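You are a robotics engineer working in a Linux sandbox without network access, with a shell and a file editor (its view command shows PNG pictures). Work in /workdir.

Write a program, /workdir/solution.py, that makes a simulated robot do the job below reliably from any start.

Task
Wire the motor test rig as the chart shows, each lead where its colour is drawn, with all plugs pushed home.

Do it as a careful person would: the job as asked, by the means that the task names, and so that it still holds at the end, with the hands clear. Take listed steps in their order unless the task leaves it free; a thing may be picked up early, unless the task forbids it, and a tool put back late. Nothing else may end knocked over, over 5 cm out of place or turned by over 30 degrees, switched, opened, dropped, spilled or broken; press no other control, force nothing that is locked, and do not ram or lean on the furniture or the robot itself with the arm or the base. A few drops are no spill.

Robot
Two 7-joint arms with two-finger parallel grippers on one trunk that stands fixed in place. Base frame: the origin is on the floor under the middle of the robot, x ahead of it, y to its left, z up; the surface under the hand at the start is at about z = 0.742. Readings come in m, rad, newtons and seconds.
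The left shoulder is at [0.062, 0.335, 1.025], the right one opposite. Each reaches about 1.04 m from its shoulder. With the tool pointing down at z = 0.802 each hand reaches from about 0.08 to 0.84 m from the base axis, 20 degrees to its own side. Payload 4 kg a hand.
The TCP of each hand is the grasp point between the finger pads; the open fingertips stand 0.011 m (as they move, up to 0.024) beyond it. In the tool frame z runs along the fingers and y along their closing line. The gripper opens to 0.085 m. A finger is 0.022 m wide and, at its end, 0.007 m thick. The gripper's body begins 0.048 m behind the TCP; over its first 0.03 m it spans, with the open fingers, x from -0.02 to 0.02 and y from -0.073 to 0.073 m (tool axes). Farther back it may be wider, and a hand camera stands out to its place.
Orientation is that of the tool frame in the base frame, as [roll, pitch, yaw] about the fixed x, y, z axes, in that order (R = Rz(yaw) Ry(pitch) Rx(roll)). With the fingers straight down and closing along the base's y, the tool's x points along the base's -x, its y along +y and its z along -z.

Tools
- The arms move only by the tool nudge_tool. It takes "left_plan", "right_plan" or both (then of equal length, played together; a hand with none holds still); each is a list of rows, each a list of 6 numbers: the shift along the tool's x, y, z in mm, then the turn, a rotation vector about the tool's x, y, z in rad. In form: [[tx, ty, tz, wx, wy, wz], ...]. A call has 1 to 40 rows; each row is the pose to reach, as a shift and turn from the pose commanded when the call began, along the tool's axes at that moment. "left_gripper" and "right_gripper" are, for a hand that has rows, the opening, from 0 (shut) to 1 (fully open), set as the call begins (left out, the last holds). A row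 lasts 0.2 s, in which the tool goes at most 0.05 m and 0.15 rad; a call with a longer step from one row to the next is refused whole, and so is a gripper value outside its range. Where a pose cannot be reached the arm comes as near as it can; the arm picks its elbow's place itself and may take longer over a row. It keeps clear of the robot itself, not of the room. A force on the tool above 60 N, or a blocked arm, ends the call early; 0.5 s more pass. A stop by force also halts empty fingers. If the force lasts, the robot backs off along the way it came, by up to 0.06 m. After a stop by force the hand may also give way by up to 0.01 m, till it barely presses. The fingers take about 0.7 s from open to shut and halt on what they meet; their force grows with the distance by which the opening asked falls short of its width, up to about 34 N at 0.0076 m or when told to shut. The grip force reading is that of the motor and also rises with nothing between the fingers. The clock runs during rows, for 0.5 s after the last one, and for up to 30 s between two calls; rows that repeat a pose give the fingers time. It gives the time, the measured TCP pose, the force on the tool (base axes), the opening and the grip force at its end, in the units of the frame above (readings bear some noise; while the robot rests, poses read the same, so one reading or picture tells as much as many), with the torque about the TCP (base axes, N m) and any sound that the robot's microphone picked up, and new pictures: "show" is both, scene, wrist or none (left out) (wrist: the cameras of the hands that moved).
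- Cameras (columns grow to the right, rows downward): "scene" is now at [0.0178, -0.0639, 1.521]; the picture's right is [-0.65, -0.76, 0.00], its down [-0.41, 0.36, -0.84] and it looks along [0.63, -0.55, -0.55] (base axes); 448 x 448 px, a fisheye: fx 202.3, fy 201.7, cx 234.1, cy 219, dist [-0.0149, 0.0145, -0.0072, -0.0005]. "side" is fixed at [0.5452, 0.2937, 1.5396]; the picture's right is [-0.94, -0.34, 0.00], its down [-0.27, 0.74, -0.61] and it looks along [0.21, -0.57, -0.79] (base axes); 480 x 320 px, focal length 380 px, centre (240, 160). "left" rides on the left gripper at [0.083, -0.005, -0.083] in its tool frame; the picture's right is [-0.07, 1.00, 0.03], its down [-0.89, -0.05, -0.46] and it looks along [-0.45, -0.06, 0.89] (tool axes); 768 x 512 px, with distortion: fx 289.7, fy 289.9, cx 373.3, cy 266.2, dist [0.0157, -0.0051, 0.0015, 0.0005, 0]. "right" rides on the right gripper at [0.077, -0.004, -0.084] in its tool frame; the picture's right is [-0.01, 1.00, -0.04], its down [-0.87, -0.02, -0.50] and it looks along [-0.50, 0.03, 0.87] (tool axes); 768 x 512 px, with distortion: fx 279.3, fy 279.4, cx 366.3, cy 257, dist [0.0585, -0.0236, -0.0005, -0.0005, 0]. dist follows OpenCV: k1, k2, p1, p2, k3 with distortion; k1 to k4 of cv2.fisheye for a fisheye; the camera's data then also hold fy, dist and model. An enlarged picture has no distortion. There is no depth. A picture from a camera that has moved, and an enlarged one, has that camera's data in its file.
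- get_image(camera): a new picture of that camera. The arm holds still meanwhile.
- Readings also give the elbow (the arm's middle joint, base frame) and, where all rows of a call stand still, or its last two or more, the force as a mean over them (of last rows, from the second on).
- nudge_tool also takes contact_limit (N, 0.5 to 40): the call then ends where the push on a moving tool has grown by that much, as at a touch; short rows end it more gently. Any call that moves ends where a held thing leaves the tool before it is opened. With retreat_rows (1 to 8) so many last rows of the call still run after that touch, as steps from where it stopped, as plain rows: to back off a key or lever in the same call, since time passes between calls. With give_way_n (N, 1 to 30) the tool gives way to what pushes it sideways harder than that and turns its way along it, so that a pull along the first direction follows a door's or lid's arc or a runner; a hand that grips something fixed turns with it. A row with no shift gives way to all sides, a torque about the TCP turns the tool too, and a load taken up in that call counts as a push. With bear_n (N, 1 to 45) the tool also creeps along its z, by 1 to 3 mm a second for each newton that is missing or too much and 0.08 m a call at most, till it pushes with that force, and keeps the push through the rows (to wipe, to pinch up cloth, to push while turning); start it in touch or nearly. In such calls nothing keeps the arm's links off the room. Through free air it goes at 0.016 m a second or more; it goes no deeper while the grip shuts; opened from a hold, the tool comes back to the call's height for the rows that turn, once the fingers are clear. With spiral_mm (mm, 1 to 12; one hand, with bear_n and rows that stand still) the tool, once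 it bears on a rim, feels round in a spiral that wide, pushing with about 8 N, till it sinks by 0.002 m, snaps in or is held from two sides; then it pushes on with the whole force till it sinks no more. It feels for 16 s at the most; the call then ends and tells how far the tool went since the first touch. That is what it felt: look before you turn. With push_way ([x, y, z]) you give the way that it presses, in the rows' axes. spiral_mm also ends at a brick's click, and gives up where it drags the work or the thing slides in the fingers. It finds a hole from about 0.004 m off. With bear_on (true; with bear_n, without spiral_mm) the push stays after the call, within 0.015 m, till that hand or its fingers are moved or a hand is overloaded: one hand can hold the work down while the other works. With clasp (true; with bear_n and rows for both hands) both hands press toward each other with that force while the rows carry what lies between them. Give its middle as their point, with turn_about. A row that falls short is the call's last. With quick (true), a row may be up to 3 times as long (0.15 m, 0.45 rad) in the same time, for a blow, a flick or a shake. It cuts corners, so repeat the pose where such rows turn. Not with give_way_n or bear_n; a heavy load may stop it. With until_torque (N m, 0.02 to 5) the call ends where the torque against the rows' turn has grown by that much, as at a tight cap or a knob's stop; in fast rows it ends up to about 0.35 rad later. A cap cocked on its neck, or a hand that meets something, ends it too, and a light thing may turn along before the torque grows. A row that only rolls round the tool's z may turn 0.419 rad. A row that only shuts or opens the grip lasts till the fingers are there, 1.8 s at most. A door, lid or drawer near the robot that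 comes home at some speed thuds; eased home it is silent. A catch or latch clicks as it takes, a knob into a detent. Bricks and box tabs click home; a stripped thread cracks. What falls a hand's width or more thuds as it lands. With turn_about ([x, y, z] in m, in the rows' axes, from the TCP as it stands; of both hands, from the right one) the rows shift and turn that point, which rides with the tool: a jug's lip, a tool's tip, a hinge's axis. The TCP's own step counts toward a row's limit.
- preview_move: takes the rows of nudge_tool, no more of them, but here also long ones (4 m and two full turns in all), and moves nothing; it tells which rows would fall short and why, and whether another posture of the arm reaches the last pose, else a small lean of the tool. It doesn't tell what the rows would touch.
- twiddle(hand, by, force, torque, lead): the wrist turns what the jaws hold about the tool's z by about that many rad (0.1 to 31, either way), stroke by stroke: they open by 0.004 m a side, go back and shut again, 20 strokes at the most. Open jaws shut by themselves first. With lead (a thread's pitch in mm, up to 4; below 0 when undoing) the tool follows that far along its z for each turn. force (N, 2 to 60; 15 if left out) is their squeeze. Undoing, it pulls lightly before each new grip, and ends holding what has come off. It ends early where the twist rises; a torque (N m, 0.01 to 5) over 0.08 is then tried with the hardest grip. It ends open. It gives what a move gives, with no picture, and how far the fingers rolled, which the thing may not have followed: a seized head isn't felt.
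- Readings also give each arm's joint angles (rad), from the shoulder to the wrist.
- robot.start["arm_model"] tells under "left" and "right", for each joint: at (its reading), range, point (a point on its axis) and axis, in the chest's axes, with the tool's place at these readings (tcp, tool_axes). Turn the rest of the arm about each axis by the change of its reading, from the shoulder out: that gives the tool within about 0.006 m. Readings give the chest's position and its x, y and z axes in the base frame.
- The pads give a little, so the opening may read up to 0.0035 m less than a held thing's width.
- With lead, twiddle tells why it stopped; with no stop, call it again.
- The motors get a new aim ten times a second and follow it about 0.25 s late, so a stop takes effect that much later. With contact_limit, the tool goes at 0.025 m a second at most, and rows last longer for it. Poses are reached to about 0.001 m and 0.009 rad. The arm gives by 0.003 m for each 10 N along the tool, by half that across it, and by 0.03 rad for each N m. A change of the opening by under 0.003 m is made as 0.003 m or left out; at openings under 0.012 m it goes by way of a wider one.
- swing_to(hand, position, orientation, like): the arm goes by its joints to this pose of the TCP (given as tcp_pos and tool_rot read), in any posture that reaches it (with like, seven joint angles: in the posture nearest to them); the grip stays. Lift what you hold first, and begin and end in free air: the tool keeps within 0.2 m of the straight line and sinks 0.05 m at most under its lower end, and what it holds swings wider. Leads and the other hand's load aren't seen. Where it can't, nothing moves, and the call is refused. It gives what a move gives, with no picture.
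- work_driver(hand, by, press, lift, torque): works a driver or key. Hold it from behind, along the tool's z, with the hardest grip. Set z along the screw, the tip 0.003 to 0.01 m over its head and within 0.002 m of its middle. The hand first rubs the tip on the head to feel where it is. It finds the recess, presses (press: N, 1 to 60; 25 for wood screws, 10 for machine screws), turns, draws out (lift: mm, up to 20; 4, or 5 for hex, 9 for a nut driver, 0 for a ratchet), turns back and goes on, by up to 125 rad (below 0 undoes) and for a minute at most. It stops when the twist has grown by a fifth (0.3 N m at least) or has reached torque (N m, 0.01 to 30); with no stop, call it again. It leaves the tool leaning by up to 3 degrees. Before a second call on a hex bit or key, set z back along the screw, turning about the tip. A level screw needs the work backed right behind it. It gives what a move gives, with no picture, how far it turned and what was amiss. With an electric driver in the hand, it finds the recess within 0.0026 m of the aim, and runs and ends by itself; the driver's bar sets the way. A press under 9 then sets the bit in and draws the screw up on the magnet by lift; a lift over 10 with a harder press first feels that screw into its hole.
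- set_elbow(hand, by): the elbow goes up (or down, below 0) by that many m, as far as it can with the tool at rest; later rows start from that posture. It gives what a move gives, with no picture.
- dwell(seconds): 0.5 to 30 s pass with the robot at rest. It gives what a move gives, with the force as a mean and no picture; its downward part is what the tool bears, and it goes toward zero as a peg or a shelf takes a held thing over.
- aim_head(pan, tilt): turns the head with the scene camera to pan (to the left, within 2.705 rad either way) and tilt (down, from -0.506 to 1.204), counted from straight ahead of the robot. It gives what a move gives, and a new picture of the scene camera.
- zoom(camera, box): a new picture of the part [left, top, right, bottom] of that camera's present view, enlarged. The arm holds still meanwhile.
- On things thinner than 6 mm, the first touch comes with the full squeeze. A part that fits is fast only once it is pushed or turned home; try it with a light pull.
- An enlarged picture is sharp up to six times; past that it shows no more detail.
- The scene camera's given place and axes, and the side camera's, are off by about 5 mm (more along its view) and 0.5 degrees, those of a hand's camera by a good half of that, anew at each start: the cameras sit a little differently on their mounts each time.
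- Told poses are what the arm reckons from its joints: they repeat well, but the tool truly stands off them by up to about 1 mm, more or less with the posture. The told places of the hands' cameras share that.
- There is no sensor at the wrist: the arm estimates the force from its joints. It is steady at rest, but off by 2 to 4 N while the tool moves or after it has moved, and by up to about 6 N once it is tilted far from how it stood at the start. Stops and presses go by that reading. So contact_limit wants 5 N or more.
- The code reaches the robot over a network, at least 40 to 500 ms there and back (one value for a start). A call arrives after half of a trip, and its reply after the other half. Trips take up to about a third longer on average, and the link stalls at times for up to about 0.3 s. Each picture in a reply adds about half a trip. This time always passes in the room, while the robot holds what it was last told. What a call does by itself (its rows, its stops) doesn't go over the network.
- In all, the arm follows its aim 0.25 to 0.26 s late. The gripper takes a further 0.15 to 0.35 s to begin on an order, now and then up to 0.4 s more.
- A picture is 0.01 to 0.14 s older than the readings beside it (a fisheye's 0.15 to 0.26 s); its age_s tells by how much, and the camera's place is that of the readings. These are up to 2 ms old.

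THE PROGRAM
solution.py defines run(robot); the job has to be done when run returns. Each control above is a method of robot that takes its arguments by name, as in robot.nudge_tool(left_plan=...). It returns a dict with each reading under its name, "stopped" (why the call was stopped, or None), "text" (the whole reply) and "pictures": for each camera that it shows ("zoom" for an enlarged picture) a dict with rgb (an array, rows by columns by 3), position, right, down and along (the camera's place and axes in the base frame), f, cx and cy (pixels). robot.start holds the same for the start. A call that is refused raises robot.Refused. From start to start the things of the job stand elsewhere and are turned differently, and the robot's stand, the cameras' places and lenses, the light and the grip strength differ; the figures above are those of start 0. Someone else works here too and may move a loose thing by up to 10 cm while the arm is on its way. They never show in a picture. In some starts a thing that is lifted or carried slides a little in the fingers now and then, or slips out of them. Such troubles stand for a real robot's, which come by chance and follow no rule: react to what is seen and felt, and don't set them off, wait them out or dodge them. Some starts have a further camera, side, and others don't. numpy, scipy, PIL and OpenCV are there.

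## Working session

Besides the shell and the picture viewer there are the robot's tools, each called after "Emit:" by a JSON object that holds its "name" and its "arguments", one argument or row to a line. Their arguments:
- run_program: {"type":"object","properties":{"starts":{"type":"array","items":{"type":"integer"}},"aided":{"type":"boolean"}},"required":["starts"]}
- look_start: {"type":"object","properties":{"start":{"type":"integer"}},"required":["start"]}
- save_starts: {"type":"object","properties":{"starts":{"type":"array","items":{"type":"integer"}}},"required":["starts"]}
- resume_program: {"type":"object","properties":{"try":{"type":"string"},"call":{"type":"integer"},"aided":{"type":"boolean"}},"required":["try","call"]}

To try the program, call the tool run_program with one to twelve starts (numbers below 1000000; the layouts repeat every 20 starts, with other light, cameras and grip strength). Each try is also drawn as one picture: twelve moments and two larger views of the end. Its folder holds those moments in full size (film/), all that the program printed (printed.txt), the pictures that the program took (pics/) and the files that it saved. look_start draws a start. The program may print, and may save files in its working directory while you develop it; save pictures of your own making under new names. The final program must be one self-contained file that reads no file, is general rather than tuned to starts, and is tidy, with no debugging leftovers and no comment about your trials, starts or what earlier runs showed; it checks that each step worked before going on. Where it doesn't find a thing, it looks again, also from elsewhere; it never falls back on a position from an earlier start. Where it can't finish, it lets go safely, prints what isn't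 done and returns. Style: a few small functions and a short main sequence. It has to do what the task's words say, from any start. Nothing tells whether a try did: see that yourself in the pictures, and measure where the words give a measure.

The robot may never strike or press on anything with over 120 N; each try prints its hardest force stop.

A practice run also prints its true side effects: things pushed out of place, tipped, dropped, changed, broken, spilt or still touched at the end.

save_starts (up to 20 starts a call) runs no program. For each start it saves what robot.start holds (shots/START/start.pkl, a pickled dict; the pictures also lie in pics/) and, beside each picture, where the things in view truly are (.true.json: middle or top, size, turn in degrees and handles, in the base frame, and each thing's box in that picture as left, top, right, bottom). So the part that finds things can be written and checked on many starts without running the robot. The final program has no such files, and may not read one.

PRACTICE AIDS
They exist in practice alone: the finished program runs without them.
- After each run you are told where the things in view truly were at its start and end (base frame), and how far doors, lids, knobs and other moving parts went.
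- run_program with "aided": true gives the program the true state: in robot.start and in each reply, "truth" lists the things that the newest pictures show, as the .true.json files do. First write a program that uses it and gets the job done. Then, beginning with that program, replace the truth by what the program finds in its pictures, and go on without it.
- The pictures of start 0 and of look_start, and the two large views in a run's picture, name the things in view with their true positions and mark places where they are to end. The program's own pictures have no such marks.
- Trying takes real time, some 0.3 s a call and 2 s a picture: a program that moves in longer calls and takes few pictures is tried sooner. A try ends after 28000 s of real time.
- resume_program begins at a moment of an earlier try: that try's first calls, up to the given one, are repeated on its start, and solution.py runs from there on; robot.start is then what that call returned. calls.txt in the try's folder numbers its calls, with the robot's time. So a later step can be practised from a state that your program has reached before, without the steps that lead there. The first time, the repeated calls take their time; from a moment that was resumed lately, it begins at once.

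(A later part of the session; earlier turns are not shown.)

```bash
cd /workdir; cat dev/src/30_arm.py dev/src/40_rig.py
```

```text
# ---------------------------------------------------------------- arms

class Arm:
    """One arm with its gripper and camera, worked in the rig's frame."""

    def __init__(self, robot, side, terrain):
        self.robot, self.side, self.terrain = robot, side, terrain
        sign = 1 if side == 'left' else -1
        self.signs = np.array([-sign, 1, sign, 1, sign, 1, sign])
        self.limits = np.array(robot.start['arm_model'][side]['range'])
        self.shoulder = 1000 * np.array(robot.start['chest position']) + [60, 332 * sign, 0]
        self.rig = pose([550, 0, ROUGH_TABLE_HEIGHT], -90 * Z)   # the rig's frame in the base frame, as this arm finds it
        self.mount = np.eye(4)      # from the camera's told pose to its true one
        self.grey = None            # how the grey mat looks to the camera, once it is calibrated
        self.shut = False
        self.read(robot.start)
        self.order = self.reading
        self.lens = View(robot.start['pictures'][side])
        self.lens.camera = np.linalg.inv(self.reading) @ self.lens.camera

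    def read(self, reply):
        self.reading = pose(1000 * np.array(reply[self.side + '_tcp_pos']))
        self.reading[:3, :3] = Rotation.from_euler('xyz', reply[self.side + '_tool_rot']).as_matrix()
        self.joints = np.array(reply[self.side + '_joint angles'])
        self.width = 1000 * reply[self.side + '_width']
        self.force = np.array(reply[self.side + '_wrist_force'])

    @property
    def tool(self):
        """The measured pose of the tool."""
        return np.linalg.inv(self.rig) @ self.reading

    @property
    def aim(self):
        """The commanded pose of the tool."""
        return np.linalg.inv(self.rig) @ self.order

    def postures(self, tool):
        """Joint angles that reach a pose, for many places of the elbow, and how awkward each is."""
        tool = self.rig @ tool
        wrist = tool[:3, 3] - HAND * tool[:3, 2] - self.shoulder
        span = np.linalg.norm(wrist)
        if not 260 < span < 724:
            return np.zeros((0, 7)), np.zeros(0)
        swivel = np.linspace(-1.2, 1.2, 17)[:, None]
        aside = unit(np.cross(wrist, Z))
        lift = np.arccos((span ** 2 + UPPER_ARM ** 2 - FOREARM ** 2) / (2 * span * UPPER_ARM))
        out = np.cos(swivel) * np.cross(aside, wrist / span) + np.sin(swivel) * aside
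        upper = np.cos(lift) * wrist / span + np.sin(lift) * out
        fore = unit(wrist - UPPER_ARM * upper)
        hinge = unit(np.cross(upper, fore))
        hand = np.stack([np.cross(hinge, fore), hinge, fore], 1) @ tool[:3, :3] * [-1, -1, 1]
        joints = np.column_stack([ball_angles(np.stack([np.cross(hinge, upper), hinge, upper], 2)),
                                  np.arccos((upper * fore).sum(1)), ball_angles(hand)])
        flipped = joints * [1, 1, 1, 1, 1, -1, 1] + [0, 0, 0, 0, np.pi, 0, np.pi]
        joints = (np.r_[joints, flipped] * self.signs + np.pi) % (2 * np.pi) - np.pi
        room = np.minimum(joints - self.limits[:, 0], self.limits[:, 1] - joints).min(1)
        awkward = 6 * np.maximum(0.4 - room, 0) + 4 * np.maximum(0.4 - abs(joints[:, 5]), 0)
        return joints[room > 0.08], (awkward + np.tile(swivel[:, 0], 2) ** 2)[room > 0.08]

    def posture(self, tool, near=None):
        """The best joint angles for a pose when coming from near, and their cost (infinite if there are none)."""
        joints, cost = self.postures(tool)
        if not len(joints):
            return None, np.inf
        cost = cost + 0.4 * np.linalg.norm(joints - (self.joints if near is None else near), axis=1)
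        return joints[cost.argmin()], cost.min()

    def play(self, tools, opening=None, **options):
        """Goes through the poses, one to a row. Returns why it was stopped, or None."""
        steps = [difference(self.aim, tool) for tool in tools]
        options[self.side + '_plan'] = [np.concatenate(step).tolist() for step in steps]
        if opening is not None:
            options[self.side + '_gripper'] = opening / FULL_OPENING
        reply = self.robot.nudge_tool(**options)
        self.read(reply)
        self.order = self.rig @ tools[-1]
        if reply['stopped'] or 'bear_n' in options or 'out of reach' in reply['text']:
            self.order = self.reading
        return reply['stopped']

    def move(self, tool, step=30, **options):
        """Goes straight to a pose."""
        shift, turn = difference(self.aim, tool)
        count = int(max(np.linalg.norm(shift) / step, np.linalg.norm(turn) / 0.12)) + 1
        shares = np.linspace(0, 1, min(count, 40) + 1)[1:, None]
        return self.play(self.aim @ pose(shares * shift, shares * np.degrees(turn)), **options)

    def grip(self, opening):
        self.play([self.aim], opening)
        self.shut = opening == 0

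    def swing(self, tool, joints):
        """Goes to a pose by the joints."""
        goal = self.rig @ tool
        try:
            self.read(self.robot.swing_to(hand=self.side, position=(goal[:3, 3] / 1000).tolist(), like=joints.tolist(),
                                          orientation=Rotation.from_matrix(goal[:3, :3]).as_euler('xyz').tolist()))
            self.order = self.reading
        except self.robot.Refused:
            pass
        if max(apart(self.tool, tool)) > 4:
            raise Setback('there is no way to a pose')

    def route(self, tool, joints):
        """Poses on the way to a pose, turned as evenly moving joints turn them, and those joint angles."""
        angles = np.linspace(self.joints, joints, 1000)
        tools = np.linalg.inv(self.rig)
        for angle, axis in zip(np.degrees(angles * self.signs).T, (Z, Y, Z, Y, Z, Y, Z)):
            tools = tools @ pose(turn=angle[:, None] * axis)
        tools = tools @ pose(turn=180 * Z)
        tools[:, :3, 3] = np.linspace(self.aim[:3, 3], tool[:3, 3], 1000)
        tools = self.terrain.detour(tools)
        turns = Rotation.from_matrix(tools[:, :3, :3])
        shifts = np.linalg.norm(np.diff(tools[:, :3, 3], axis=0), axis=1)
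        least = max(abs(joints - self.joints).max() / 0.15, 0.1) / 1000
        rows = np.cumsum(np.maximum((turns[:-1].inv() * turns[1:]).magnitude() / 0.12, shifts / 35).clip(least))
        chosen = 1 + np.searchsorted(rows, np.linspace(0, rows[-1], int(rows[-1]) + 2)[1:])
        return tools[chosen], angles[chosen]

    def travel(self, tool, joints=None, **options):
        """Goes through free air to a pose, leg by leg, putting the posture right wherever it strays."""
        joints = self.posture(tool)[0] if joints is None else joints
        if joints is None:
            raise Setback('a pose is out of reach')
        tools, angles = self.route(tool, joints)
        for leg in np.array_split(np.arange(len(tools)), (len(tools) + 11) // 12):
            if self.play(tools[leg], **options):
                raise Setback('the hand was held up on its way')
            if max(apart(self.tool, tools[leg[-1]])) > 4 or abs(self.joints - angles[leg[-1]]).max() > 0.5:
                self.swing(tools[leg[-1]], angles[leg[-1]])

    def inward(self, place):
        """The level direction from a place to the shoulder."""
        return unit((carry(np.linalg.inv(self.rig), self.shoulder)[0] - place) * [1, 1, 0])

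    def above(self, tool, height):
        """The pose at a height over another, drawn in toward the shoulder where the reach is short."""
        ways = pose((height - tool[2, 3]) * Z + np.outer((0, 10, 20, 35, 60), self.inward(tool[:3, 3]))) @ tool
        return next((way for way in ways if len(self.postures(way)[0])), ways[-1])

    def rise(self, height, **options):
        if self.aim[2, 3] < height - 5 and self.move(self.above(self.aim, height), **options):
            raise Setback('the hand was held back as it rose')

    def park(self):
        rest = np.linalg.inv(self.rig) @ facing(self.shoulder * [1, 1.9, 1] + [250, 0, 20], -Z, X)
        if apart(self.tool, rest)[0] > 20:
            self.rise(180)
            self.travel(rest)

    def viewpoint(self, target, way, distance, up):
        """The tool pose whose camera looks that way at a target, past the fingers; up is the top of the picture."""
        sight = facing(self.lens.camera[:3, 3], [-0.21, 0, 1], X)
        return facing(target - distance * unit(way), way, up) @ np.linalg.inv(sight)

    def picture(self, target, radius):
        """An enlarged picture of what lies within a radius of a target."""
        local = carry(np.linalg.inv(self.tool), target)[0]
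        depth = (local - self.lens.camera[:3, 3]) @ self.lens.camera[:3, 2]
        view = zoom(self.robot, self.side, self.lens.pixels(local), 1.5 * self.lens.f * radius / depth)
        view.camera = np.linalg.inv(self.rig) @ view.camera @ self.mount
        return view

    def look(self, target, way, distance, radius, up=Y):
        """Goes to take a picture of a target, looking that way or, where that can't be done, from nearer the robot."""
        for lean in (0, 0.1, 0.2, 0.35, 0.5, 0.75, 1.1):
            tool = self.viewpoint(target, way - lean * self.inward(target), distance, up)
            if len(self.postures(tool)[0]) and self.terrain.room(tool) > 15:
                self.travel(tool)
                return self.picture(target, radius)
        raise Setback('a place cannot be looked at')


def ball_angles(turns):
    """The z-y-z angles of rotation matrices."""
    return np.column_stack([np.arctan2(turns[:, 1, 2], turns[:, 0, 2]), np.arccos(turns[:, 2, 2].clip(-1, 1)),
                            np.arctan2(turns[:, 2, 1], -turns[:, 2, 0])])


# ---------------------------------------------------------------- finding the rig

def tints(rgb):
    """Colours with most of their brightness taken out."""
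    rgb = np.asarray(rgb, np.float32) + 20
    mean = rgb.mean(-1, keepdims=True)
    return rgb / mean + 0.1 * np.log(mean)


def match_modules(view, frames, background):
    """Seeks the row of coloured modules in the plane of each frame. Returns its likeliest pose and how well it fits."""
    spots = grid(-262.5, 263, -67.5, 83, TOP, 5)
    pattern = np.full(spots.shape, background)
    for left, right, colour in MODULES:
        pattern[(spots[..., 0] >= left) & (spots[..., 0] <= right) & (abs(spots[..., 1] - 10) < 55)] = colour
    found = []
    for frame in frames:
        area = carry(frame, grid(-900, 900, -400, 400, TOP, 5))
        fit = cv2.matchTemplate(tints(view.colours(area)), tints(pattern), cv2.TM_CCOEFF_NORMED)
        places = area[:fit.shape[0], :fit.shape[1]] - frame[:3, :3] @ spots[0, 0]
        fit[(np.linalg.norm((places - frame[:3, 3]) * [2, 1, 1], axis=-1) > 650) | ~view.shows(places, 20)] = -1
        best = np.unravel_index(fit.argmax(), fit.shape)
        found.append((pose(places[best] - frame[:3, 3]) @ frame, fit[best]))
    return max(found, key=lambda item: item[1])


def find_rig(robot):
    """The rough pose of the rig in the base frame, from the head camera."""
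    frames = pose([550, 0, ROUGH_TABLE_HEIGHT], np.outer(range(-170, -9, 2), Z))
    for least, tilt in ((0.65, 0.85), (0.45, 1)):
        for pan in (0, -0.6, 0.6):
            rig, fit = match_modules(head_view(robot, pan, tilt, 0.72), frames, 140)
            if fit > least:
                return rig
    raise Setback('the rig is not in sight')


def line_inks(view, drawing):
    """The shares of red, green and blue that the line drawn from each socket takes out of the paper."""
    strip = logs(view.colours(carry(drawing, grid(-280, 281, -62, -50, TOP, 1)))).mean(0)
    ink = np.maximum(median_filter(strip, (31, 1)) - strip, 1e-3)
    combs = [np.int_(280 + shift + scale * SOCKETS[:, :1] + np.arange(-4, 5))
             for shift in range(-16, 17, 2) for scale in np.arange(0.92, 1.1, 0.01)]
    comb = max(combs, key=lambda comb: np.sqrt(ink[comb].max((1, 2))).sum())
    return unit([line[line.max(1).argmax()] for line in ink[comb]])


def read_chart(robot, rig):
    """The colour of the lead for each socket. The chart draws the modules to scale, with a line from each socket."""
    for aside, up in ((0, 130), (100, 180), (-100, 180), (0, 60)):
        x, y, z = carry(rig, [aside, 470, up])[0] - 1000 * robot.start['pictures']['scene']['position']
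        view = head_view(robot, np.arctan2(y, x), np.arctan2(-z, np.hypot(x, y)), 0.29)
        frames = [view.camera @ pose(view.f / scale * Z, turn * Z) @ pose(turn=180 * X)
                  for scale in np.arange(0.39, 0.54, 0.02) for turn in range(-21, 13, 3)]
        drawing, fit = match_modules(view, frames, 225)
        likeness = line_inks(view, drawing) @ unit(INKS).T
        if fit > 0.5 and likeness.max(1).min() > 0.95 and (np.bincount(likeness.argmax(1)) == 2).all():
            return likeness.argmax(1)
    raise Setback('the chart could not be read')


def ring_strength(view, area):
    """How much each spot of a level grid of 0.5 mm looks like the middle of a socket's ring."""
    image = logs(view.colours(area))
    radius = np.hypot(*np.mgrid[-22:23, -22:23]) / 2
    bands = [np.clip(half + 0.25 - abs(radius - middle), 0, 0.5) for middle, half in ((3.4, 0.4), (5, 0.5), (7, 0.6), (8.8, 0.6))]
    gap, inner, outer, beyond = (cv2.filter2D(image, -1, band / band.sum()) for band in bands)
    return np.sqrt(np.maximum(((inner - gap) * (outer - beyond)).sum(-1), 0))


def find_rings(view):
    """The sockets that a picture shows, each with the pixel of its middle."""
    patches = {i: socket + grid(-34, 34, -34, 34, 0, 0.5) for i, socket in enumerate(SOCKETS) if view.shows(socket, 40)}
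    strengths = {i: ring_strength(view, patch) for i, patch in patches.items()}
    together = sum(cv2.dilate(np.sqrt(s), np.ones((9, 3))) for s in strengths.values()) + np.zeros((136, 136))
    row, column = np.unravel_index(together.argmax(), together.shape)
    near = np.hypot(*(np.indices(together.shape) - [[[row]], [[column]]])) < 12
    rings = []
    for i, strength in strengths.items():
        weight = np.maximum(strength * near - 0.7 * strength[near].max(), 0)
        if strength[near].max() > 0.2:
            rings.append((SOCKETS[i], view.pixels((patches[i] * weight[..., None]).sum((0, 1)) / weight.sum())))
    return rings


def adjust(arm, sightings):
    """Fits the rig's pose and the camera's seat to the rings seen. Returns their misses in mm."""
    start = arm.rig

    def misses(x):
        arm.rig, arm.mount = start @ pose(x[:3], x[3] * Z), pose(x[4:7], x[7:])
        result = [x[4:7] / 10, x[7:]]
        for view, told, rings in sightings:
            view.camera = np.linalg.inv(arm.rig) @ told @ arm.mount
            result += [(view.pixels(socket) - pixel) * 250 / view.f for socket, pixel in rings]
        return np.concatenate(result)

    return abs(misses(least_squares(misses, np.zeros(10), loss='soft_l1', f_scale=0.4).x)[6:])


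def calibrate(arm):
    """Looks at the sockets from several sides, to learn just where the rig stands and how the camera sits."""
    near = np.clip(carry(np.linalg.inv(arm.rig), arm.shoulder)[0, 0], -150, 150)
    sightings = []
    for x, way, up in ((-140, -Z, Y), (140, -Z, Y), (near, -X - Z, X), (near, 0.7 * Y - Z, X), (near, 0.6 * Y - Z, Y),
                       (near, X - Z, -X), (near, 0.3 * Y - Z, -X - Y)):
        with suppress(Setback):
            view = arm.look(np.array([x, 0, TOP]), way, 240, 95, up)
            sightings.append((view, arm.rig @ view.camera @ np.linalg.inv(arm.mount), find_rings(view)))
            misses = adjust(arm, sightings)
    if len(sightings) < 3 or len(misses) < 24 or np.median(misses) > 0.7:
        raise Setback('the sockets were not made out')
    mat = arm.look(np.array([near, 210, 0]), 0.3 * Y - Z, 280, 110)
    arm.grey = np.median(mat.colours(grid(near - 150, near + 150, 140, 280, 0, 5)), (0, 1))
```

```bash
cd /workdir; cat dev/src/50_plugs.py dev/src/55_looking.py
```

```text
# ---------------------------------------------------------------- finding plugs

Plug = namedtuple('Plug', 'pose colour fit')
# What counts for each part of a plug's outline: an edge along it, the colour within, the colour without, a bias.
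STROKE_WEIGHTS = np.float32([
    [(1.3, 0.8, 0.2, -0.7), (2, 2.5, -1.6, -1.2), (2.2, 2.7, -1, 0.2), (1.4, -1.1, 0.8, -0.6), (-0.3, 0, -0.3, -1)],   # black
    [(1.4, 1, -0.1, -0.6), (1.5, 1.6, -2.4, -1), (2.1, 2.1, -2, 0), (1.4, -0.7, 0.2, -0.3), (-0.4, 0.3, 0, -1)]])    # others


def colour_masks(rgb, grey, reach):
    """How much each pixel has each of the leads' colours. Black is what is darker than its surroundings within reach."""
    curves = np.dstack([np.interp(range(256), (0, level, 255), (0, 1, 255 / grey.mean())) for level in grey])
    hue, saturation, value = cv2.split(cv2.cvtColor(cv2.LUT(rgb, np.float32(curves)), cv2.COLOR_RGB2HSV))
    vivid = ramp(saturation * value / np.sqrt(value + 0.1), 0.17, 0.3)
    hue = (hue + 60) % 360 - 60
    masks = [vivid * ramp(hue, *HUES[name][:2]) * ramp(hue, *HUES[name][:1:-1]) for name in COLOURS[1:]]
    around = cv2.morphologyEx(value.clip(0.2, 1.1), cv2.MORPH_CLOSE, np.ones((2 * int(reach) + 1,) * 2))
    return np.float32([(1 - vivid) * ramp(value / around, 0.95, 0.4)] + masks)


def edge_field(rgb):
    """The sharp edges of a picture, as complex numbers whose angle is twice that of the edge."""
    detail = cv2.GaussianBlur(logs(rgb), None, 0.9) - cv2.GaussianBlur(logs(rgb), None, 5)
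    down, right = np.gradient(detail, axis=(0, 1))
    field = ((down - 1j * right) ** 2).sum(-1)
    return field / (cv2.dilate(abs(field), np.ones((3, 3))) + 0.003)


def outline_strokes():
    """The strokes of a plug's outline: ends, radii, half size of the core, side, and what counts along it."""
    flank, end, sleeve, pin, inside = range(5)
    core = np.array([4.8, 4.8, 13.8])
    strokes = [((z * Z, (z + 13) * Z), (1.1, 1.1), core * (1 - Z), flank) for z in (-13, 0)]
    strokes += [((-4.8 * way, 4.8 * way), (1.1, 1.1), core * (1 - way), end) for way in (X, Y)]
    strokes += [((7.5 * X + SLEEVE * Z, 16 * X + SLEEVE * Z), (3.8, 2.9), 0 * core, sleeve),
                ((16 * Z, 31 * Z), (1.7, 1.7), 0 * core, pin), ((-12 * Z, 12 * Z), (2, 2), 0 * core, inside)]
    return [np.float32(column) for column in zip(*[stroke + (side,) for stroke in strokes for side in (-1, 1)])]


class Matcher:
    """Tells how well plugs in given poses agree with one picture."""
    ends, radii, cores, parts, sides = outline_strokes()

    def __init__(self, view, grey, target):
        self.view = view
        self.scale = view.f / np.linalg.norm(target - view.camera[:3, 3])       # pixels to a mm
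        self.masks = colour_masks(cv2.GaussianBlur(view.rgb, None, 0.7), grey, 12 * self.scale)
        self.edges = edge_field(view.rgb)
        self.blurred = {}

    def harmonics(self, blur):
        if blur not in self.blurred:
            both = np.dstack([self.edges, self.edges ** 2 / (abs(self.edges) + 1e-6)]).astype(np.complex64)
            sigma = blur * self.scale
            both = cv2.GaussianBlur(both.view(np.float32), None, sigma) * np.float32(np.hypot(1, sigma))
            self.blurred[blur] = both.view(np.complex64).reshape(-1, 2).T.copy()
        return self.blurred[blur]

    def index(self, at):
        height, width = self.edges.shape
        return (at.imag + 0.5).clip(0, height - 1).astype(int) * width + (at.real + 0.5).clip(0, width - 1).astype(int)

    def fits(self, poses, colours, blur):
        sight = np.einsum('ni,nij->nj', poses[:, :3, 3] - self.view.camera[:3, 3], poses[:, :3, :3])
        out = unit(np.cross(self.ends[:, 1] - self.ends[:, 0], sight[:, None]) * self.sides[:, None])[:, :, None]
        rim = self.ends + np.sign(out) * self.cores[:, None] + out * self.radii[..., None]
        rim = self.view.pixels(carry(poses, rim.reshape(len(poses), -1, 3))).astype(np.float32).view(np.complex64)
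        start, run = rim[:, ::2, 0], rim[:, 1::2, 0] - rim[:, ::2, 0]
        spots = start + run * np.float32([0.1, 0.37, 0.63, 0.9])[:, None, None]
        way = run / (abs(run) + 1e-6)
        twice, fourfold = self.harmonics(blur).take(self.index(spots), 1).mean(1)
        edge = np.minimum((twice * way.conj() ** 2 + fourfold * way.conj() ** 4).real / 2, 1)
        step = 1j * way * self.sides * np.float32((0.5 + blur) * self.scale)
        inner, outer = (self.masks.take(self.index(spots + side * step) + np.reshape(colours, (-1, 1)) * self.edges.size)
                        .mean(0) for side in (1, -1))
        weights = STROKE_WEIGHTS[np.minimum(colours, 1)][..., self.parts.astype(int), :]
        cues = np.stack([edge, inner, outer, 1 + 0 * edge], -1) * abs(run)[..., None] / self.scale / 170
        self.cues = cues
        return (weights * cues).sum((1, 2))


def nudged(poses, steps):
    """Poses shifted (three numbers), turned about the outer axes (three) and rolled about their own z (one)."""
    result = pose(turn=steps[..., 3:6]) @ poses @ pose(turn=steps[..., 6:] * Z)
    result[..., :3, 3] = poses[..., :3, 3] + steps[..., :3]
    return result


def refine(matchers, poses, colours, spread, blurs, count=40):
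    """Improves each pose by trying others round it (spread: mm and degrees). Also gives the fits."""
    rows = np.arange(len(poses))[:, None]
    colours = np.repeat(np.broadcast_to(colours, len(poses)), count)
    for blur in blurs:
        steps = RANDOM.normal(size=(len(poses), count, 7)) * spread * blur
        tries = nudged(poses[:, None], steps).reshape(-1, 4, 4)
        fits = sum(matcher.fits(tries, colours, blur) for matcher in matchers).reshape(-1, count)
        poses = nudged(poses, steps[rows, np.argsort(-fits)[:, :count // 10]].mean(1))
    return poses, np.mean([matcher.fits(poses, colours[::count], 0.5) for matcher in matchers], 0)


def ways_round(poses, step):
    """The poses turned end for end and rolled in steps."""
    turns = np.array([pose(turn=flip * X) @ pose(turn=roll * Z) for flip in (0, 180) for roll in range(0, 360, step)])
    return poses[..., None, :, :] @ turns


def fit_plug(matchers, rough):
    """The pose of a plug, in all six freedoms, from pictures taken from several sides."""
    shifts = pose(np.outer((-2, 3, 9, 17), Z))
    poses = ways_round(shifts @ rough.pose, 30).reshape(-1, 4, 4)
    for keep, blurs in ((16, (2, 1.5, 1.5)), (5, (1.2, 1, 1, 0.7)), (1, (0.7, 0.7, 0.5, 0.5, 0.5, 0.3, 0.3, 0.3))):
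        poses, fits = refine(matchers, poses, rough.colour, (0.8, 0.8, 1.5, 5, 5, 3, 12), blurs, 30)
        best = np.argsort(-fits)[:keep]
        poses = poses[best]
    return Plug(poses[0], rough.colour, fits.max())


def patches(matcher, area):
    """Places and colours where a picture shows a patch that is wider than a cord; area is a grid of 1 mm."""
    at = matcher.view.pixels(area).astype(np.float32)
    found = []
    for mask in matcher.masks:
        mask = cv2.remap(mask, at, None, cv2.INTER_LINEAR)
        mask = cv2.blur(mask, (11, 11))
        found.append((mask > (0.45 if found else 0.2)) & (mask > cv2.erode(mask, np.ones((23, 23))) + 0.12))
    colours, rows, columns = np.nonzero((np.array(found) & matcher.view.shows(area, 10))[:, ::4, ::4])
    return area[4 * rows, 4 * columns], colours


def best_variants(matcher, poses, colours, variants, blur):
    """For each pose the variant that fits best without its sleeve in the ground, and the fit."""
    tries = poses[:, None] @ variants
    fits = matcher.fits(tries.reshape(-1, 4, 4), np.repeat(colours, len(variants)), blur).reshape(len(poses), -1)
    fits -= tries[..., 2, 0] < -0.2
    return tries[range(len(poses)), fits.argmax(1)], fits.max(1)


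def lying_plugs(matcher, area):
    """What looks like lying plugs in a picture from above, on a grid at the height of their middles."""
    places, colours = patches(matcher, area)
    level = pose(turn=np.arange(0, 180, 18)[:, None] * Z) @ facing(0 * Z, X, Z)
    poses, fits = best_variants(matcher, pose(places), colours, level, 2)
    for keep, blurs in ((70, [1.5]), (20, [1]), (8, [0.7, 0.5])):
        order = np.argsort(-fits)
        best = np.concatenate([order[colours[order] == colour][:keep * (1 if colour else 4)] for colour in range(5)])
        colours = colours[best]
        poses, fits = best_variants(matcher, poses[best], colours, ways_round(np.eye(4), 45), blurs[0])
        poses, fits = refine([matcher], poses, colours, (1, 1, 0, 0, 0, 4, 0), blurs, 20)
    return list(map(Plug, poses, colours, fits))


def racked_plugs(matcher):
    """What looks like plugs that stand in the rack."""
    standing = [(facing(post + 15 * Z, -Z, Y), colour) for post in POSTS for colour in range(5)]
    poses, colours = map(np.array, zip(*standing))
    poses, fits = best_variants(matcher, poses, colours, pose(turn=np.outer(range(0, 360, 15), Z)), 1)
    poses, fits = refine([matcher], poses, colours, (1, 1, 1, 3, 3, 0, 6), (1.5, 1, 0.7, 0.5), 20)
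    return [plug for plug in map(Plug, poses, colours, fits) if matcher.view.shows(plug.pose[:3, 3], 30)]


def resting_places(middle, half_width, half_depth):
    """A grid of 1 mm at the height of a lying plug's middle."""
    area = grid(middle[0] - half_width, middle[0] + half_width, middle[1] - half_depth, middle[1] + half_depth, 7, 1)
    area[(abs(area[..., 0]) < 250) & (area[..., 1] > FRONT) & (area[..., 1] < BACK), 2] += TOP
    return area


def distinct(plugs):
    """The best of each group of plugs that fill the same place."""
    kept = []
    for plug in sorted(plugs, key=lambda plug: -plug.fit):
        if all(apart(plug.pose, other.pose)[0] > (20 if plug.colour == other.colour else 10) for other in kept):
            kept.append(plug)
    return kept


def survey(arm, again):
    """Everything on the bench that may be a plug, seen from above; when looking again, from somewhere else."""
    found = []
    for x, y in ((-240, 65), (-240, 235), (0, 235), (240, 235), (240, 65), (0, 65)):
        target = [x, y, 0] + again * RANDOM.uniform((-30, -50, 0), (30, 30, 0))
        way = again * RANDOM.uniform(-0.25, 0.25, 3) - Z - 0.12 * (y < 100) * Y
        with suppress(Setback):
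            matcher = Matcher(arm.look(target, way, 300, 125), arm.grey, target)
            found += lying_plugs(matcher, resting_places(target, 160, 125)) + racked_plugs(matcher)
    return distinct(found)


def cord_points(matchers, middle):
    """Points near a place where all pictures show something thin in one of the leads' colours."""
    space = np.concatenate([middle * [1, 1, 0] + grid(-50, 50, -50, 50, z, 2) for z in np.arange(3, middle[2] + 30, 3)])
    agreed = np.ones((5,) + space.shape[:2])
    for matcher in matchers:
        at = matcher.view.pixels(space).astype(np.float32)
        for colour, mask in enumerate(matcher.masks):
            thin = cv2.morphologyEx(mask, cv2.MORPH_TOPHAT, np.ones((int(7 * matcher.scale),) * 2))
            agreed[colour] = np.minimum(agreed[colour], cv2.remap(thin, at, None, cv2.INTER_LINEAR))
    return space[agreed.max(0) > 0.5]


def inspect(arm, rough):
    """Looks closely at a plug from three sides. Returns it, and points on the cords and plugs round it."""
    target = rough.pose[:3, 3]
    matchers = [Matcher(arm.look(target, way - Z, 250, 62), arm.grey, target)
                for way in (-0.35 * Y, 0.4 * X + 0.05 * Y, 0.05 * Y - 0.4 * X)]
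    seen = distinct([plug for matcher in matchers for plug in lying_plugs(matcher, resting_places(target, 55, 50))])
    alike = [plug for plug in seen if plug.colour == rough.colour and plug.fit > 0.15][:2]
    plug = max((fit_plug(matchers, start) for start in distinct([rough] + alike)),
               key=lambda plug: plug.fit - apart(plug.pose, rough.pose)[0] / 150)
    others = [carry(other.pose, PLUG_POINTS) for other in seen if other.fit > 0.35 and apart(other.pose, plug.pose)[0] > 11]
    cords = cord_points(matchers, plug.pose[:3, 3])
    own = (abs(carry(np.linalg.inv(plug.pose), cords)) < [8, 8, 17]).all(1)
    return plug, np.concatenate([cords[~own]] + others)


def free_spot(arm, near):
    """A clear spot on the mat behind the rack, close to a place."""
    target = np.array([np.clip(near[0], -170, 170), 205, 0])
    matcher = Matcher(arm.look(target, 0.1 * Y - Z, 280, 105), arm.grey, target)
    area = target + grid(-130, 130, -80, 90, 3, 2)
    taken = cv2.remap(matcher.masks.max(0), matcher.view.pixels(area).astype(np.float32), None, cv2.INTER_LINEAR)
    room = 2 * cv2.distanceTransform(np.pad(np.uint8(taken < 0.5), 1), cv2.DIST_L2, 5)[1:-1, 1:-1]
    worth = np.minimum(room, 45) - 0.06 * abs(area[..., 0] - near[0]) - 0.15 * abs(area[..., 1] - 185)
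    return area.reshape(-1, 3)[(worth - 99 * (area[..., 1] < 165)).argmax()]
```

```bash
cd /workdir; cat dev/src/60_plan.py dev/src/70_hands.py dev/src/80_job.py
```

```text
# ---------------------------------------------------------------- planning

# tool: the pose to grip in; held: the plug's pose in the tool's frame; square: the pads lie flat on its body.
Grasp = namedtuple('Grasp', 'cost tool held opening square')
# socket and seated (the plug's pose in it) are None where the plug has to be laid out afresh first.
Plan = namedtuple('Plan', 'cost grasp socket seated')
PLAY = 8        # how much wider than what they take the fingers open


def random_grips(plug_pose, count):
    """Poses of the fingertips' middle at random points of a plug, and whether each closes square to the body."""
    square = RANDOM.random(count) < 0.4
    sides = plug_pose[:3, :2].T[np.hypot(*plug_pose[:2, :2]) > 0.62]
    line = np.where(square[:, None], RANDOM.choice(np.r_[sides, -sides], count), unit(RANDOM.normal(size=(count, 3)) * [1, 1, 0]))
    skeleton = np.r_[np.outer(range(-12, 30, 3), Z), np.outer(range(11, 17), X) + SLEEVE * Z]
    frames = pose(carry(plug_pose, np.where(square[:, None], -7 * Z, RANDOM.choice(skeleton, count))))
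    down = unit(np.cross(line, np.cross(line, Z)))
    frames[:, :3, :3] = np.stack([np.cross(line, down), line, down], 2)
    aside, depth, lean = RANDOM.uniform((-10, 2, -62), (10, 14, 62), (count, 3)).T
    near_upright = np.where(square, 1, RANDOM.uniform(0.2, 0.8, count))
    return frames @ pose(turn=np.outer(lean * near_upright, Y)) @ pose(np.outer(aside, X) + np.outer(depth * near_upright, Z)), square


def close_on(plug_pose, grips):
    """For each grip: where the plug's middle lies between the pads, its width there, and how poorly it is held."""
    x, y, z = np.moveaxis(carry(np.float32(np.linalg.inv(grips) @ plug_pose), np.float32(PLUG_POINTS)), -1, 0)
    within = np.minimum(11 - abs(x), -z)
    reach, touch, firm = [], [], []
    for side in (y, -y):
        reach.append(side.max(1, where=within > -2, initial=0))
        touching = ramp(side - reach[-1][:, None], -2.5, 0) * ramp(within, -1, 2) + 1e-9
        touch.append(((x + 1j * z) * touching).sum(1) / touching.sum(1))
        firm.append(touching.sum(1))
    width = reach[0] + reach[1]
    poor = 2 * abs(touch[0] - touch[1]) / (width + 4) + 2.5 / np.sqrt(1 + np.minimum(*firm)) + 8 / (ramp(within, 0, 3).sum(1) + 0.1)
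    return (reach[0] - reach[1]) / 2, width, poor


def grasps(terrain, plug_pose, clutter, count=24000):
    """The best grasps of a plug, one for each way to turn the hand, that keep off the rig and the other leads."""
    grips, square = random_grips(plug_pose, count)
    middle, width, cost = close_on(plug_pose, grips)
    grips, back = grips @ pose(np.outer(middle, Y)), pose(np.outer(-fingertip(width), Z))
    tilt = RANDOM.uniform(-25, 25, count) * RANDOM.random(count) ** 2 * (plug_pose[2, 2] > -0.8)
    tools = nudged(grips, np.c_[np.zeros((count, 3)), tilt[:, None] * np.cross(grips[:, :3, 1], Z), 0 * tilt]) @ back
    opening = width + RANDOM.uniform(4, PLAY + 2, count).clip(5, PLAY)
    cost = cost + (tilt / 18) ** 2 + 0.4 * (width + PLAY - opening)
    clear = np.flatnonzero((terrain.finger_gaps(tools, opening, 1) > 1) & (cost < 7) & (opening < 65))
    cost[clear] += sum(0.5 * (terrain.finger_gaps(tools[clear], opening[clear], margin) < -3) for margin in (3, 5))
    x, y, z = np.moveaxis(carry(np.linalg.inv(tools[clear]), RANDOM.permutation(clutter)[:400]), -1, 0)
    caught = (abs(x) < 12) & (abs(abs(y) - width[clear, None] / 2 - 8) < 7) & (z < fingertip(0) + 1)
    cost[clear] += 4 - 4 * np.exp(-caught.sum(1) * max(len(clutter) / 400, 1) / 50)
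    held, square, found = np.linalg.inv(grips @ back) @ plug_pose, square & (abs(width - 12) < 0.3), {}
    kinds = np.c_[square, np.round(held[:, 0, :3] * np.where(square, 4, 1.5)[:, None]), np.round(2 * tools[:, :2, 2])]
    for i in clear[np.argsort(cost[clear])]:
        if tuple(kinds[i]) not in found and terrain.room(tools[i]) > 5:
            found[tuple(kinds[i])] = Grasp(cost[i], tools[i], held[i], opening[i], square[i])
    return list(found.values())


def reach_cost(arm, tool):
    """How awkward it is for an arm to come down to a pose; infinite if it can't."""
    return max(arm.postures(pose(height * Z) @ tool)[1].min(initial=np.inf) for height in (0, 45))


def insertions(arm, grasp, sockets):
    """The ways to put a plug that is held by its body straight into a socket, best with its cord to the back."""
    slant = np.degrees(np.arctan2(grasp.held[0, 2], grasp.held[2, 2]))      # of the pin, toward the camera's side
    if not grasp.square or not (-5 < slant < 68 or -100 < slant < -58):
        return
    for socket, turn in product(sockets, (0, -20, 20, -45, 45, -135, 135, 180)):
        seated = pose(SOCKETS[socket] + 15 * Z, turn * Z) @ facing(0 * Z, -Z, Y)
        tool = seated @ np.linalg.inv(grasp.held)
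        if arm.terrain.finger_gaps(tool, 12 + PLAY, 5) > 3 and arm.terrain.room(tool) > 8:
            cost = min(abs(slant - 35) / 30, 1.5) + abs(turn) / 55 + 0.4 * reach_cost(arm, tool)
            yield Plan(cost + apart(tool, grasp.tool)[0] / 200, grasp, socket, seated)


def best_plan(arm, candidates, sockets, detour):
    """The cheapest thing for an arm to do with a plug; laying it out afresh costs the detour."""
    plans = [Plan(np.inf, None, None, None)]
    for grasp in candidates:
        cost = grasp.cost + 0.4 * reach_cost(arm, grasp.tool)
        if cost < np.inf:
            plans.append(Plan(cost + detour + 1 + grasp.tool[2, 2], grasp, None, None))
            plans += [plan._replace(cost=cost + plan.cost) for plan in insertions(arm, grasp, sockets)]
    return min(plans, key=lambda plan: plan.cost)


# ---------------------------------------------------------------- handling plugs

CARRY_HEIGHT = 125
SNAG = 14       # the pull (N) at which a carried lead counts as caught


def pick(arm, grasp):
    """Takes a plug and lifts it. Returns the pose that it should have in the hand."""
    arm.grip(grasp.opening)
    arm.travel(arm.above(grasp.tool, max(CARRY_HEIGHT, grasp.tool[2, 3] + 45)))
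    arm.move(pose(30 * Z) @ grasp.tool)
    if arm.move(grasp.tool, step=4, contact_limit=8) and apart(arm.tool, grasp.tool)[0] > 4:
        raise Setback('something is in the way of the fingers')
    miss = difference(arm.tool, grasp.tool)[0] * [1, 0, 1]
    arm.grip(0)
    if arm.width < 1.5:
        raise Setback('the fingers closed on nothing')
    arm.move(pose(22 * Z) @ arm.aim, step=6)
    return pose(miss) @ grasp.held


def see_in_hand(arm, held, colour):
    """The plug as the hand's camera sees it between the fingers, with its pose in the tool's frame."""
    middle = carry(arm.tool @ held, 9 * Z)[0]
    view = arm.picture(middle, 40)
    view.camera = np.linalg.inv(arm.tool) @ view.camera
    matcher = Matcher(view, arm.grey, carry(held, 9 * Z)[0])
    starts = nudged(np.tile(held, (16, 1, 1)), RANDOM.normal(size=(16, 7)) * np.outer(range(16), (0.3, 0, 0.3, 0, 0.7, 0, 0)))
    poses, fits = refine([matcher], starts, colour, (1.5, 0.3, 1.5, 0, 4, 0, 0), (1.5, 1, 1, 0.7, 0.5, 0.3, 0.3, 0.2), 30)
    best = np.argmax([fit - 0.004 * np.hypot(*apart(held, found)) for found, fit in zip(poses, fits)])
    return Plug(poses[best], colour, fits[best])


def let_go(arm):
    arm.grip(min(arm.width + PLAY + 2, FULL_OPENING))
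    arm.move(pose(20 * Z) @ arm.aim, step=7)
    arm.rise(CARRY_HEIGHT + 15)


def lay_down(arm, held, spot):
    """Lays the held plug on a spot, turned so that its pin points away from the robot. Returns its pose there."""
    plug = arm.tool @ held
    tips = list(product((-11, 11), np.array([-0.5, 0.5]) * (arm.width + 22), [fingertip(arm.width)]))
    height = plug[2, 3] - np.r_[carry(plug, PLUG_POINTS), carry(arm.tool, tips)][:, 2].min()
    choices = []
    for turn in range(-180, 180, 20):
        laid = pose(spot * [1, 1, 0] + (height + 2) * Z, turn * Z) @ pose(-plug[:3, 3]) @ plug
        tool = laid @ np.linalg.inv(held)
        cost = abs(turn) / 90 + 3 * max(0.3 - laid[1, 2], 0) + 0.4 * reach_cost(arm, tool)
        choices.append((cost + 99 * (arm.terrain.room(tool) < 8), tool))
    cost, tool = min(choices, key=lambda choice: choice[0])
    if cost > 99:
        raise Setback('there is no way to lay the plug down')
    arm.travel(arm.above(tool, 75), contact_limit=SNAG)
    arm.move(tool, step=5, contact_limit=8)
    laid = arm.tool @ held
    let_go(arm)
    return laid


def insert(arm, plug, seated):
    """Feels the held plug into a socket, pushes it in and lets go."""
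    arm.travel(pose(45 * Z) @ seated @ np.linalg.inv(plug.pose), contact_limit=SNAG)
    for aside in (0, 4, -4):
        plug = see_in_hand(arm, plug.pose, plug.colour)
        tool = pose(aside * np.cross(arm.tool[:3, 1], Z)) @ seated @ np.linalg.inv(plug.pose)
        arm.move(pose(21 * Z) @ tool, step=5, contact_limit=8)
        arm.play([arm.aim] * 3, bear_n=30, spiral_mm=4, push_way=(-arm.aim[2, :3]).tolist())
        if arm.tool[2, 3] - tool[2, 3] < 9:
            return let_go(arm)
        arm.move(pose(40 * Z) @ tool, step=8)
    raise Setback('the pin did not find the socket')


def press(arm, socket):
    """Presses on the plug in a socket with the shut fingers. Returns how far it stands proud, or None if there is none."""
    top, inward = SOCKETS[socket] + 30 * Z, arm.inward(SOCKETS[socket])
    tools = [facing(top, -Z - lean * inward, -inward) @ pose(-fingertip(0) * Z) for lean in (0, 0.1, 0.2, 0.3, 0.45)]
    tool = next((tool for tool in tools if reach_cost(arm, tool) < np.inf), tools[-1])
    arm.grip(0)
    arm.travel(pose(40 * Z) @ tool)
    arm.move(pose(16 * Z) @ tool)
    proud = None
    if arm.move(pose(-8 * Z) @ tool, step=3, contact_limit=8):
        arm.play([arm.aim] * 6, bear_n=45, push_way=(-arm.aim[2, :3]).tolist())
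        proud = (top - carry(arm.tool, fingertip(0) * Z)[0]) @ arm.tool[:3, 2] - 5 * abs(arm.tool[:2, 2]).sum()
    arm.move(pose(40 * Z) @ tool)
    return proud


# ---------------------------------------------------------------- the job

class Job:
    """What is known of the work so far, and the arm that is at work."""

    def __init__(self, robot):
        self.robot, self.terrain = robot, Terrain()
        self.arms = [Arm(robot, side, self.terrain) for side in ('left', 'right')]
        self.arm = self.chart = None
        self.filled = set()         # sockets with their plug in
        self.failures = []          # places where no plug could be taken
        self.moves = np.zeros(5)    # how often plugs of each colour were laid out afresh

    def get_bearings(self):
        for arm in self.arms:
            arm.park()
        rig = find_rig(self.robot)
        self.chart = read_chart(self.robot, rig)
        for arm in self.arms:
            arm.rig = rig

    def nearest_arm(self, place):
        return min(self.arms, key=lambda arm: np.linalg.norm(carry(arm.rig, place) - arm.shoulder) - 90 * (arm is self.arm))

    def use(self, arm):
        """Sets an arm to work, with the other one out of its way."""
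        if self.arm not in (None, arm):
            self.arm.park()
        self.arm = arm
        if arm.grey is None:
            calibrate(arm)
        return arm

    def open_sockets(self, colour):
        return [socket for socket in range(10) if self.chart[socket] == colour and socket not in self.filled]

    def promise(self, plug):
        """The fit of a plug, less for each failure at its place."""
        spoilt = np.reshape(self.failures + [SOCKETS[socket] for socket in self.filled] * 3, (-1, 3))
        return plug.fit - 0.12 * (np.linalg.norm((spoilt - plug.pose[:3, 3])[:, :2], axis=1) < 18).sum()

    def loose_plugs(self, again):
        """The likeliest plugs for the open sockets, with those first that later leads would cover."""
        seen = sorted(survey(self.use(self.nearest_arm(100 * Y)), again), key=self.promise, reverse=True)
        chosen = []
        for colour in range(5):
            wanted = len(self.open_sockets(colour))
            chosen += [plug for plug in seen if plug.colour == colour and plug.fit > 0.12][:wanted * (1 + again)]
        return sorted(chosen, key=lambda plug: -self.promise(plug) - 0.3 * (plug.pose[1, 3] < 135 and plug.fit > 0.35))

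    def plan(self, rough):
        """Inspects a plug and plans what to do with it, changing arms if the other one does much better."""
        if self.arm.posture(self.arm.viewpoint(rough.pose[:3, 3], -Z - 0.4 * self.arm.inward(rough.pose[:3, 3]), 250, Y))[0] is None:
            self.use(self.nearest_arm(rough.pose[:3, 3]))
        for change in (2.5, np.inf):
            plug, clutter = inspect(self.arm, rough)
            if plug.fit < 0.25 or any(np.linalg.norm(plug.pose[:3, 3] - SOCKETS[i] - 15 * Z) < 12 for i in self.filled):
                raise Setback('no loose plug is there')
            candidates = grasps(self.terrain, plug.pose, clutter)
            plans = {arm: best_plan(arm, candidates, self.open_sockets(plug.colour), 3 + self.moves[plug.colour] / 2)
                     for arm in self.arms}
            arm = min(plans, key=lambda arm: plans[arm].cost + (0 if arm is self.arm else change))
            if arm is self.arm and plans[arm].grasp:
                return plug, plans[arm]
            if change == np.inf or not plans[arm].grasp:
                raise Setback('the plug cannot be gripped where it lies')
            self.use(arm)
            rough = plug

    def handle(self, rough):
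        """Puts a plug into its socket, or lays it out where it is easier to take and then returns it."""
        plug, plan = self.plan(rough)
        arm, sockets = self.arm, SOCKETS[self.chart == plug.colour]
        near = (sockets.sum(0) + plug.pose[:3, 3]) / 3
        spot = free_spot(arm, near) if plan.socket is None else np.array([np.clip(near[0], -230, 230), 190, 0])
        held = pick(arm, plan.grasp)
        try:
            arm.rise(CARRY_HEIGHT, contact_limit=SNAG)
            if plan.socket is not None and abs(arm.width - 11.5) < 2:
                seen = see_in_hand(arm, held, plug.colour)
                if seen.fit > 0.2:
                    insert(arm, seen, plan.seated)
                    return self.check(plan.socket)
        except Setback:
            if arm.width > 15 or arm.width < 1.5:
                raise
        self.moves[plug.colour] += 1
        return plug._replace(pose=lay_down(arm, held, spot))

    def check(self, socket):
        """Presses a socket's plug home and notes whether it is."""
        proud = press(self.arm, socket)
        self.filled.discard(socket)
        if proud is not None and proud > -3:
            self.filled.add(socket)
        self.terrain.chart(self.filled)

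    def recover(self):
        """Frees the hand after a setback, putting down gently what it holds."""
        arm = self.arm
        if arm.shut and arm.width > 1.5:
            drop = min(self.terrain.finger_gaps(arm.tool, arm.width + PLAY, 5), self.terrain.room(arm.tool))
            arm.move(pose(-max(drop - 6, 0) * Z) @ arm.aim, step=5, contact_limit=8)
        with suppress(Setback):
            let_go(arm)

    def wire(self, plugs):
        for plug in plugs:
            for _ in range(3):
                if plug is None or not self.open_sockets(plug.colour):
                    break
                try:
                    plug = self.handle(plug)
                except Setback:
                    self.failures.append(plug.pose[:3, 3])
                    self.recover()
                    break


def run(robot):
    job = Job(robot)
    job.get_bearings()
    for attempt in range(ROUNDS):
        job.wire(job.loose_plugs(again=attempt > 0))
        if len(job.filled) == 10:
            break
    job.arm.park()
    print('filled', sorted(job.filled))
ROUNDS = 3
```

```bash
cd /workdir; cat dev/dbg.py dev/lg.sh dev/ev.py dev/build.sh; ls runs | tail -20; ls runs/012_start0 | head -20; ls runs/012_start0/film
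```

```text
# ---- development wrapper
import pickle as _pk, time as _tm, traceback as _tb
np.set_printoptions(precision=1, suppress=True, linewidth=200)
_L = open('log.txt', 'w'); _D = open('ev.pkl', 'wb'); _S = dict(t=0, n=0, views=[], text='', truth=None)
def _log(*a): print(f"[{_S['n']} {_S['t']:.0f}s]", *a, file=_L, flush=True)
def _pack(v): return dict(png=cv2.imencode('.jpg', v.rgb, [1, 96])[1], f=v.f, centre=v.centre, camera=v.camera)
def _ev(kind, **k): _pk.dump(dict(kind=kind, n=_S['n'], views=[_pack(v) for v in _S['views']], **k), _D); _D.flush()
def _wrap(owner, name, after=None, clear=False):
    old = owner[name] if isinstance(owner, dict) else getattr(owner, name)
    def new(*a, **k):
        if clear: _S['views'] = []
        r = old(*a, **k)
        after(r, *a, **k)
        return r
    owner.__setitem__(name, new) if isinstance(owner, dict) else setattr(owner, name, new)
def _p(p): return f"{COLOURS[p.colour]} {p.fit:.2f} at {p.pose[:3,3]} pin {p.pose[:3,2]} sl {p.pose[:3,0]}"
def _slant(h): return round(np.degrees(np.arctan2(h[0, 2], h[2, 2])), 1)
_G = globals()
_wrap(Arm, 'picture', lambda r, *a: _S['views'].append(r))
_wrap(Setback, '__init__', lambda r, s, m: _log('SETBACK', m, '<', ' '.join(f.name for f in _tb.extract_stack()[-9:-2] if f.name not in ('new',))))
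_wrap(Arm, 'swing', lambda r, *a: _log('  swing'))
def _play(r, arm, tools, *a, **k):
    if r or 'bear_n' in k or 'out of reach' in _S['text']:
        _log('  play', {x: k[x] for x in k if x != 'push_way'}, (r or '')[:110], 'OUT' * ('out of reach' in _S['text']), 'at', arm.tool[:3, 3], 'd', arm.tool[:3, 3] - tools[-1][:3, 3], 'F', arm.force @ arm.rig[:3, :3], 'w', round(arm.width, 1))
_wrap(Arm, 'play', _play)
_wrap(_G, 'read_chart', lambda r, *a: _log('chart', r))
_wrap(_G, 'calibrate', lambda r, arm: (_log('calibrated', arm.side, arm.rig[:3, 3], arm.grey), _S.update(views=[]), _ev('cal', side=arm.side, rig=arm.rig, mount=arm.mount, grey=arm.grey)))
_wrap(Job, 'loose_plugs', lambda r, job, **k: (_log('SURVEY', ' | '.join(f'{COLOURS[p.colour]} {p.fit:.2f} {p.pose[:3,3].round().astype(int)}' for p in r)), _ev('survey', plugs=[tuple(p) for p in r], grey=job.arm.grey)), True)
_wrap(_G, 'inspect', lambda r, arm, rough: (_log('INSPECT', arm.side, _p(r[0]), 'moved', round(apart(rough.pose, r[0].pose)[0])), _ev('inspect', plug=tuple(r[0]), rough=tuple(rough), clutter=np.float32(r[1]), grey=arm.grey)), True)
_wrap(Job, 'plan', lambda r, job, rough: (_log(f' plan {r[1].cost:.1f} grasp {r[1].grasp.cost:.1f} o{r[1].grasp.opening:.0f} sq{int(r[1].grasp.square)} slant', _slant(r[1].grasp.held), 'z', r[1].grasp.tool[:3, 2], 'socket', r[1].socket, None if r[1].socket is None else r[1].seated[:2, 0]), _S.update(views=[]), _ev('plan', grasp=tuple(r[1].grasp), socket=r[1].socket)))
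_wrap(_G, 'pick', lambda r, arm, g: _log(' picked w', round(arm.width, 1), 'miss', (r - g.held)[:3, 3], 'F', arm.force))
_wrap(_G, 'see_in_hand', lambda r, arm, held, c: (_log(f' in hand {r.fit:.2f} d', (r.pose - held)[:3, 3], 'tip(plug axes)', ((carry(r.pose, TIP * Z) - carry(held, TIP * Z)) @ held[:3, :3])[0], 'slant', _slant(held), _slant(r.pose), 'w', round(arm.width, 1)), _ev('hand', plug=tuple(r), held=held, grey=arm.grey, tool=arm.tool)), True)
_wrap(_G, 'lay_down', lambda r, *a: _log(' laid', r[:3, 3], 'pin', r[:3, 2]))
_wrap(_G, 'press', lambda r, arm, s: _log(' PRESS', s, r if r is None else round(r, 1)))
class _R:
    def __init__(s, r): s._r = r
    def __getattr__(s, n):
        f = getattr(s._r, n)
        if n in ('start', 'Refused'): return f
        def call(**k):
            _S['n'] += 1
            r = f(**k); _S['t'] = r.get('time_s', _S['t']); _S['text'] = r.get('text', '')
            for l in _S['text'].split('\n'):
                if 'sound' in l.lower() or 'heard' in l.lower(): _log('  ', l[:100])
            return r
        return call
_run = run
def run(robot):
    t = _tm.time()
    try: _run(_R(robot))
    except Exception: _log(_tb.format_exc()); print(_tb.format_exc()[-600:])
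    _log('END real', round(_tm.time() - t), 'cpu', round(_tm.process_time())); print('sim', round(_S['t']), 'real', round(_tm.time() - t), 'cpu', round(_tm.process_time()))
sed -e 's/stopped in row/row/; s/ ([a-z]* hand): the force on the tool changed by as much as was asked; the commanded.* at \[/ TOUCH at [/; s/[{}'"'"']//g; s/contact_limit: /cl/; s/  */ /g; s/\[ /[/g; s/ \]/]/g' /workdir/runs/$1/log.txt
from data import *
import sys,re
def events(run):
    f=open(f'/workdir/runs/{run}/ev.pkl','rb')
    while True:
        try: yield pickle.load(f)
        except EOFError: return
def lines(run): return [(int(m[1]),m[2]) for l in open(f'/workdir/runs/{run}/log.txt') if (m:=re.match(r'\[(\d+) \d+s\] *(.*)',l))]
def outcome(L,n):
    o=[]
    for k,l in L:
        if k<=n: continue
        if l.startswith(('INSPECT','SURVEY')): break
        if l.startswith('picked'): o.append('w'+l.split()[2])
        if 'left the tool' in l: o.append('LOST')
        if l.startswith('SETBACK'): o.append('!'+'.'.join(l.split('<')[0].split()[-2:]))
        if l.startswith('laid'): o.append('laid')
        if l.startswith('PRESS'): o.append('P'+':'.join(l.split()[1:]))
    return ' '.join(o)
def grasp_tile(e,g,text,n=200,r=45,vi=0):
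    v=unpack(e['views'][vi]); P=e['plug'][0]; im=crop(v,P[:3,3],[P],f"{e['n']} {COLOURS[e['plug'][1]][:3]} f{e['plug'][2]:.2f}"+(f" c{g.cost:.1f} o{g.opening:.0f}" if g else ''),n,r)
    c=v.pixels(P[:3,3]); k=n/2/(v.f*r/np.linalg.norm(v.camera[:3,3]-P[:3,3]))
    if g:
        for s in (-1,1):
            q=carry(g.tool,[[x,s*(g.opening/2+y),23] for x,y in ((-11,0),(11,0),(11,6.5),(-11,6.5))])
            cv2.polylines(im,[np.int32((v.pixels(q)-c)*k+n/2)],True,(255,0,255),1,cv2.LINE_AA)
    cv2.rectangle(im,(0,n-15),(n,n),(0,0,0),-1); cv2.putText(im,text,(2,n-4),0,0.4,(255,255,255),1)
    return im
def tiles(run,keep=lambda t,g:True,**k):
    L=lines(run)
    for e in events(run):
        if e['kind']=='inspect': last=e
        if e['kind']=='plan':
            t=outcome(L,e['n']); g=Grasp(*e['grasp'])
            if keep(t,g): yield grasp_tile(last,g,run.split('start')[1]+(' D ' if e['socket'] is not None else ' R ')+t,**k)
def runs(n): return sorted((p.split('/')[-1] for p in glob.glob(f'/workdir/runs/{int(n):03d}_*')),key=lambda r:int(r.split('start')[1]))
if __name__=='__main__':
    keep=eval('lambda t,g:'+(sys.argv[2] if len(sys.argv)>2 else 'True'))
    T=[t for r in (runs(sys.argv[1]) if '_' not in sys.argv[1] else [sys.argv[1]]) for t in tiles(r,keep)]; print(len(T)); sheet(T[:81],9)
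cd /workdir; cat dev/src/*.py $@ > solution.py; python3 -c "import solution"
005_start0
006_start0
007_start0
008_start0
009_start0
009_start4
010_start1
010_start10
010_start14
010_start15
010_start16
010_start2
010_start3
010_start4
010_start5
010_start8
011_start1
012_start0
012_start15
012_start3
calls.txt
ev.pkl
film
film.png
log.txt
pics
printed.txt
solution.py
00_0s.png
01_45s.png
02_126s.png
03_221s.png
04_351s.png
05_548s.png
06_857s.png
07_1058s.png
08_1311s.png
09_1617s.png
10_2220s.png
11_2595s.png
```

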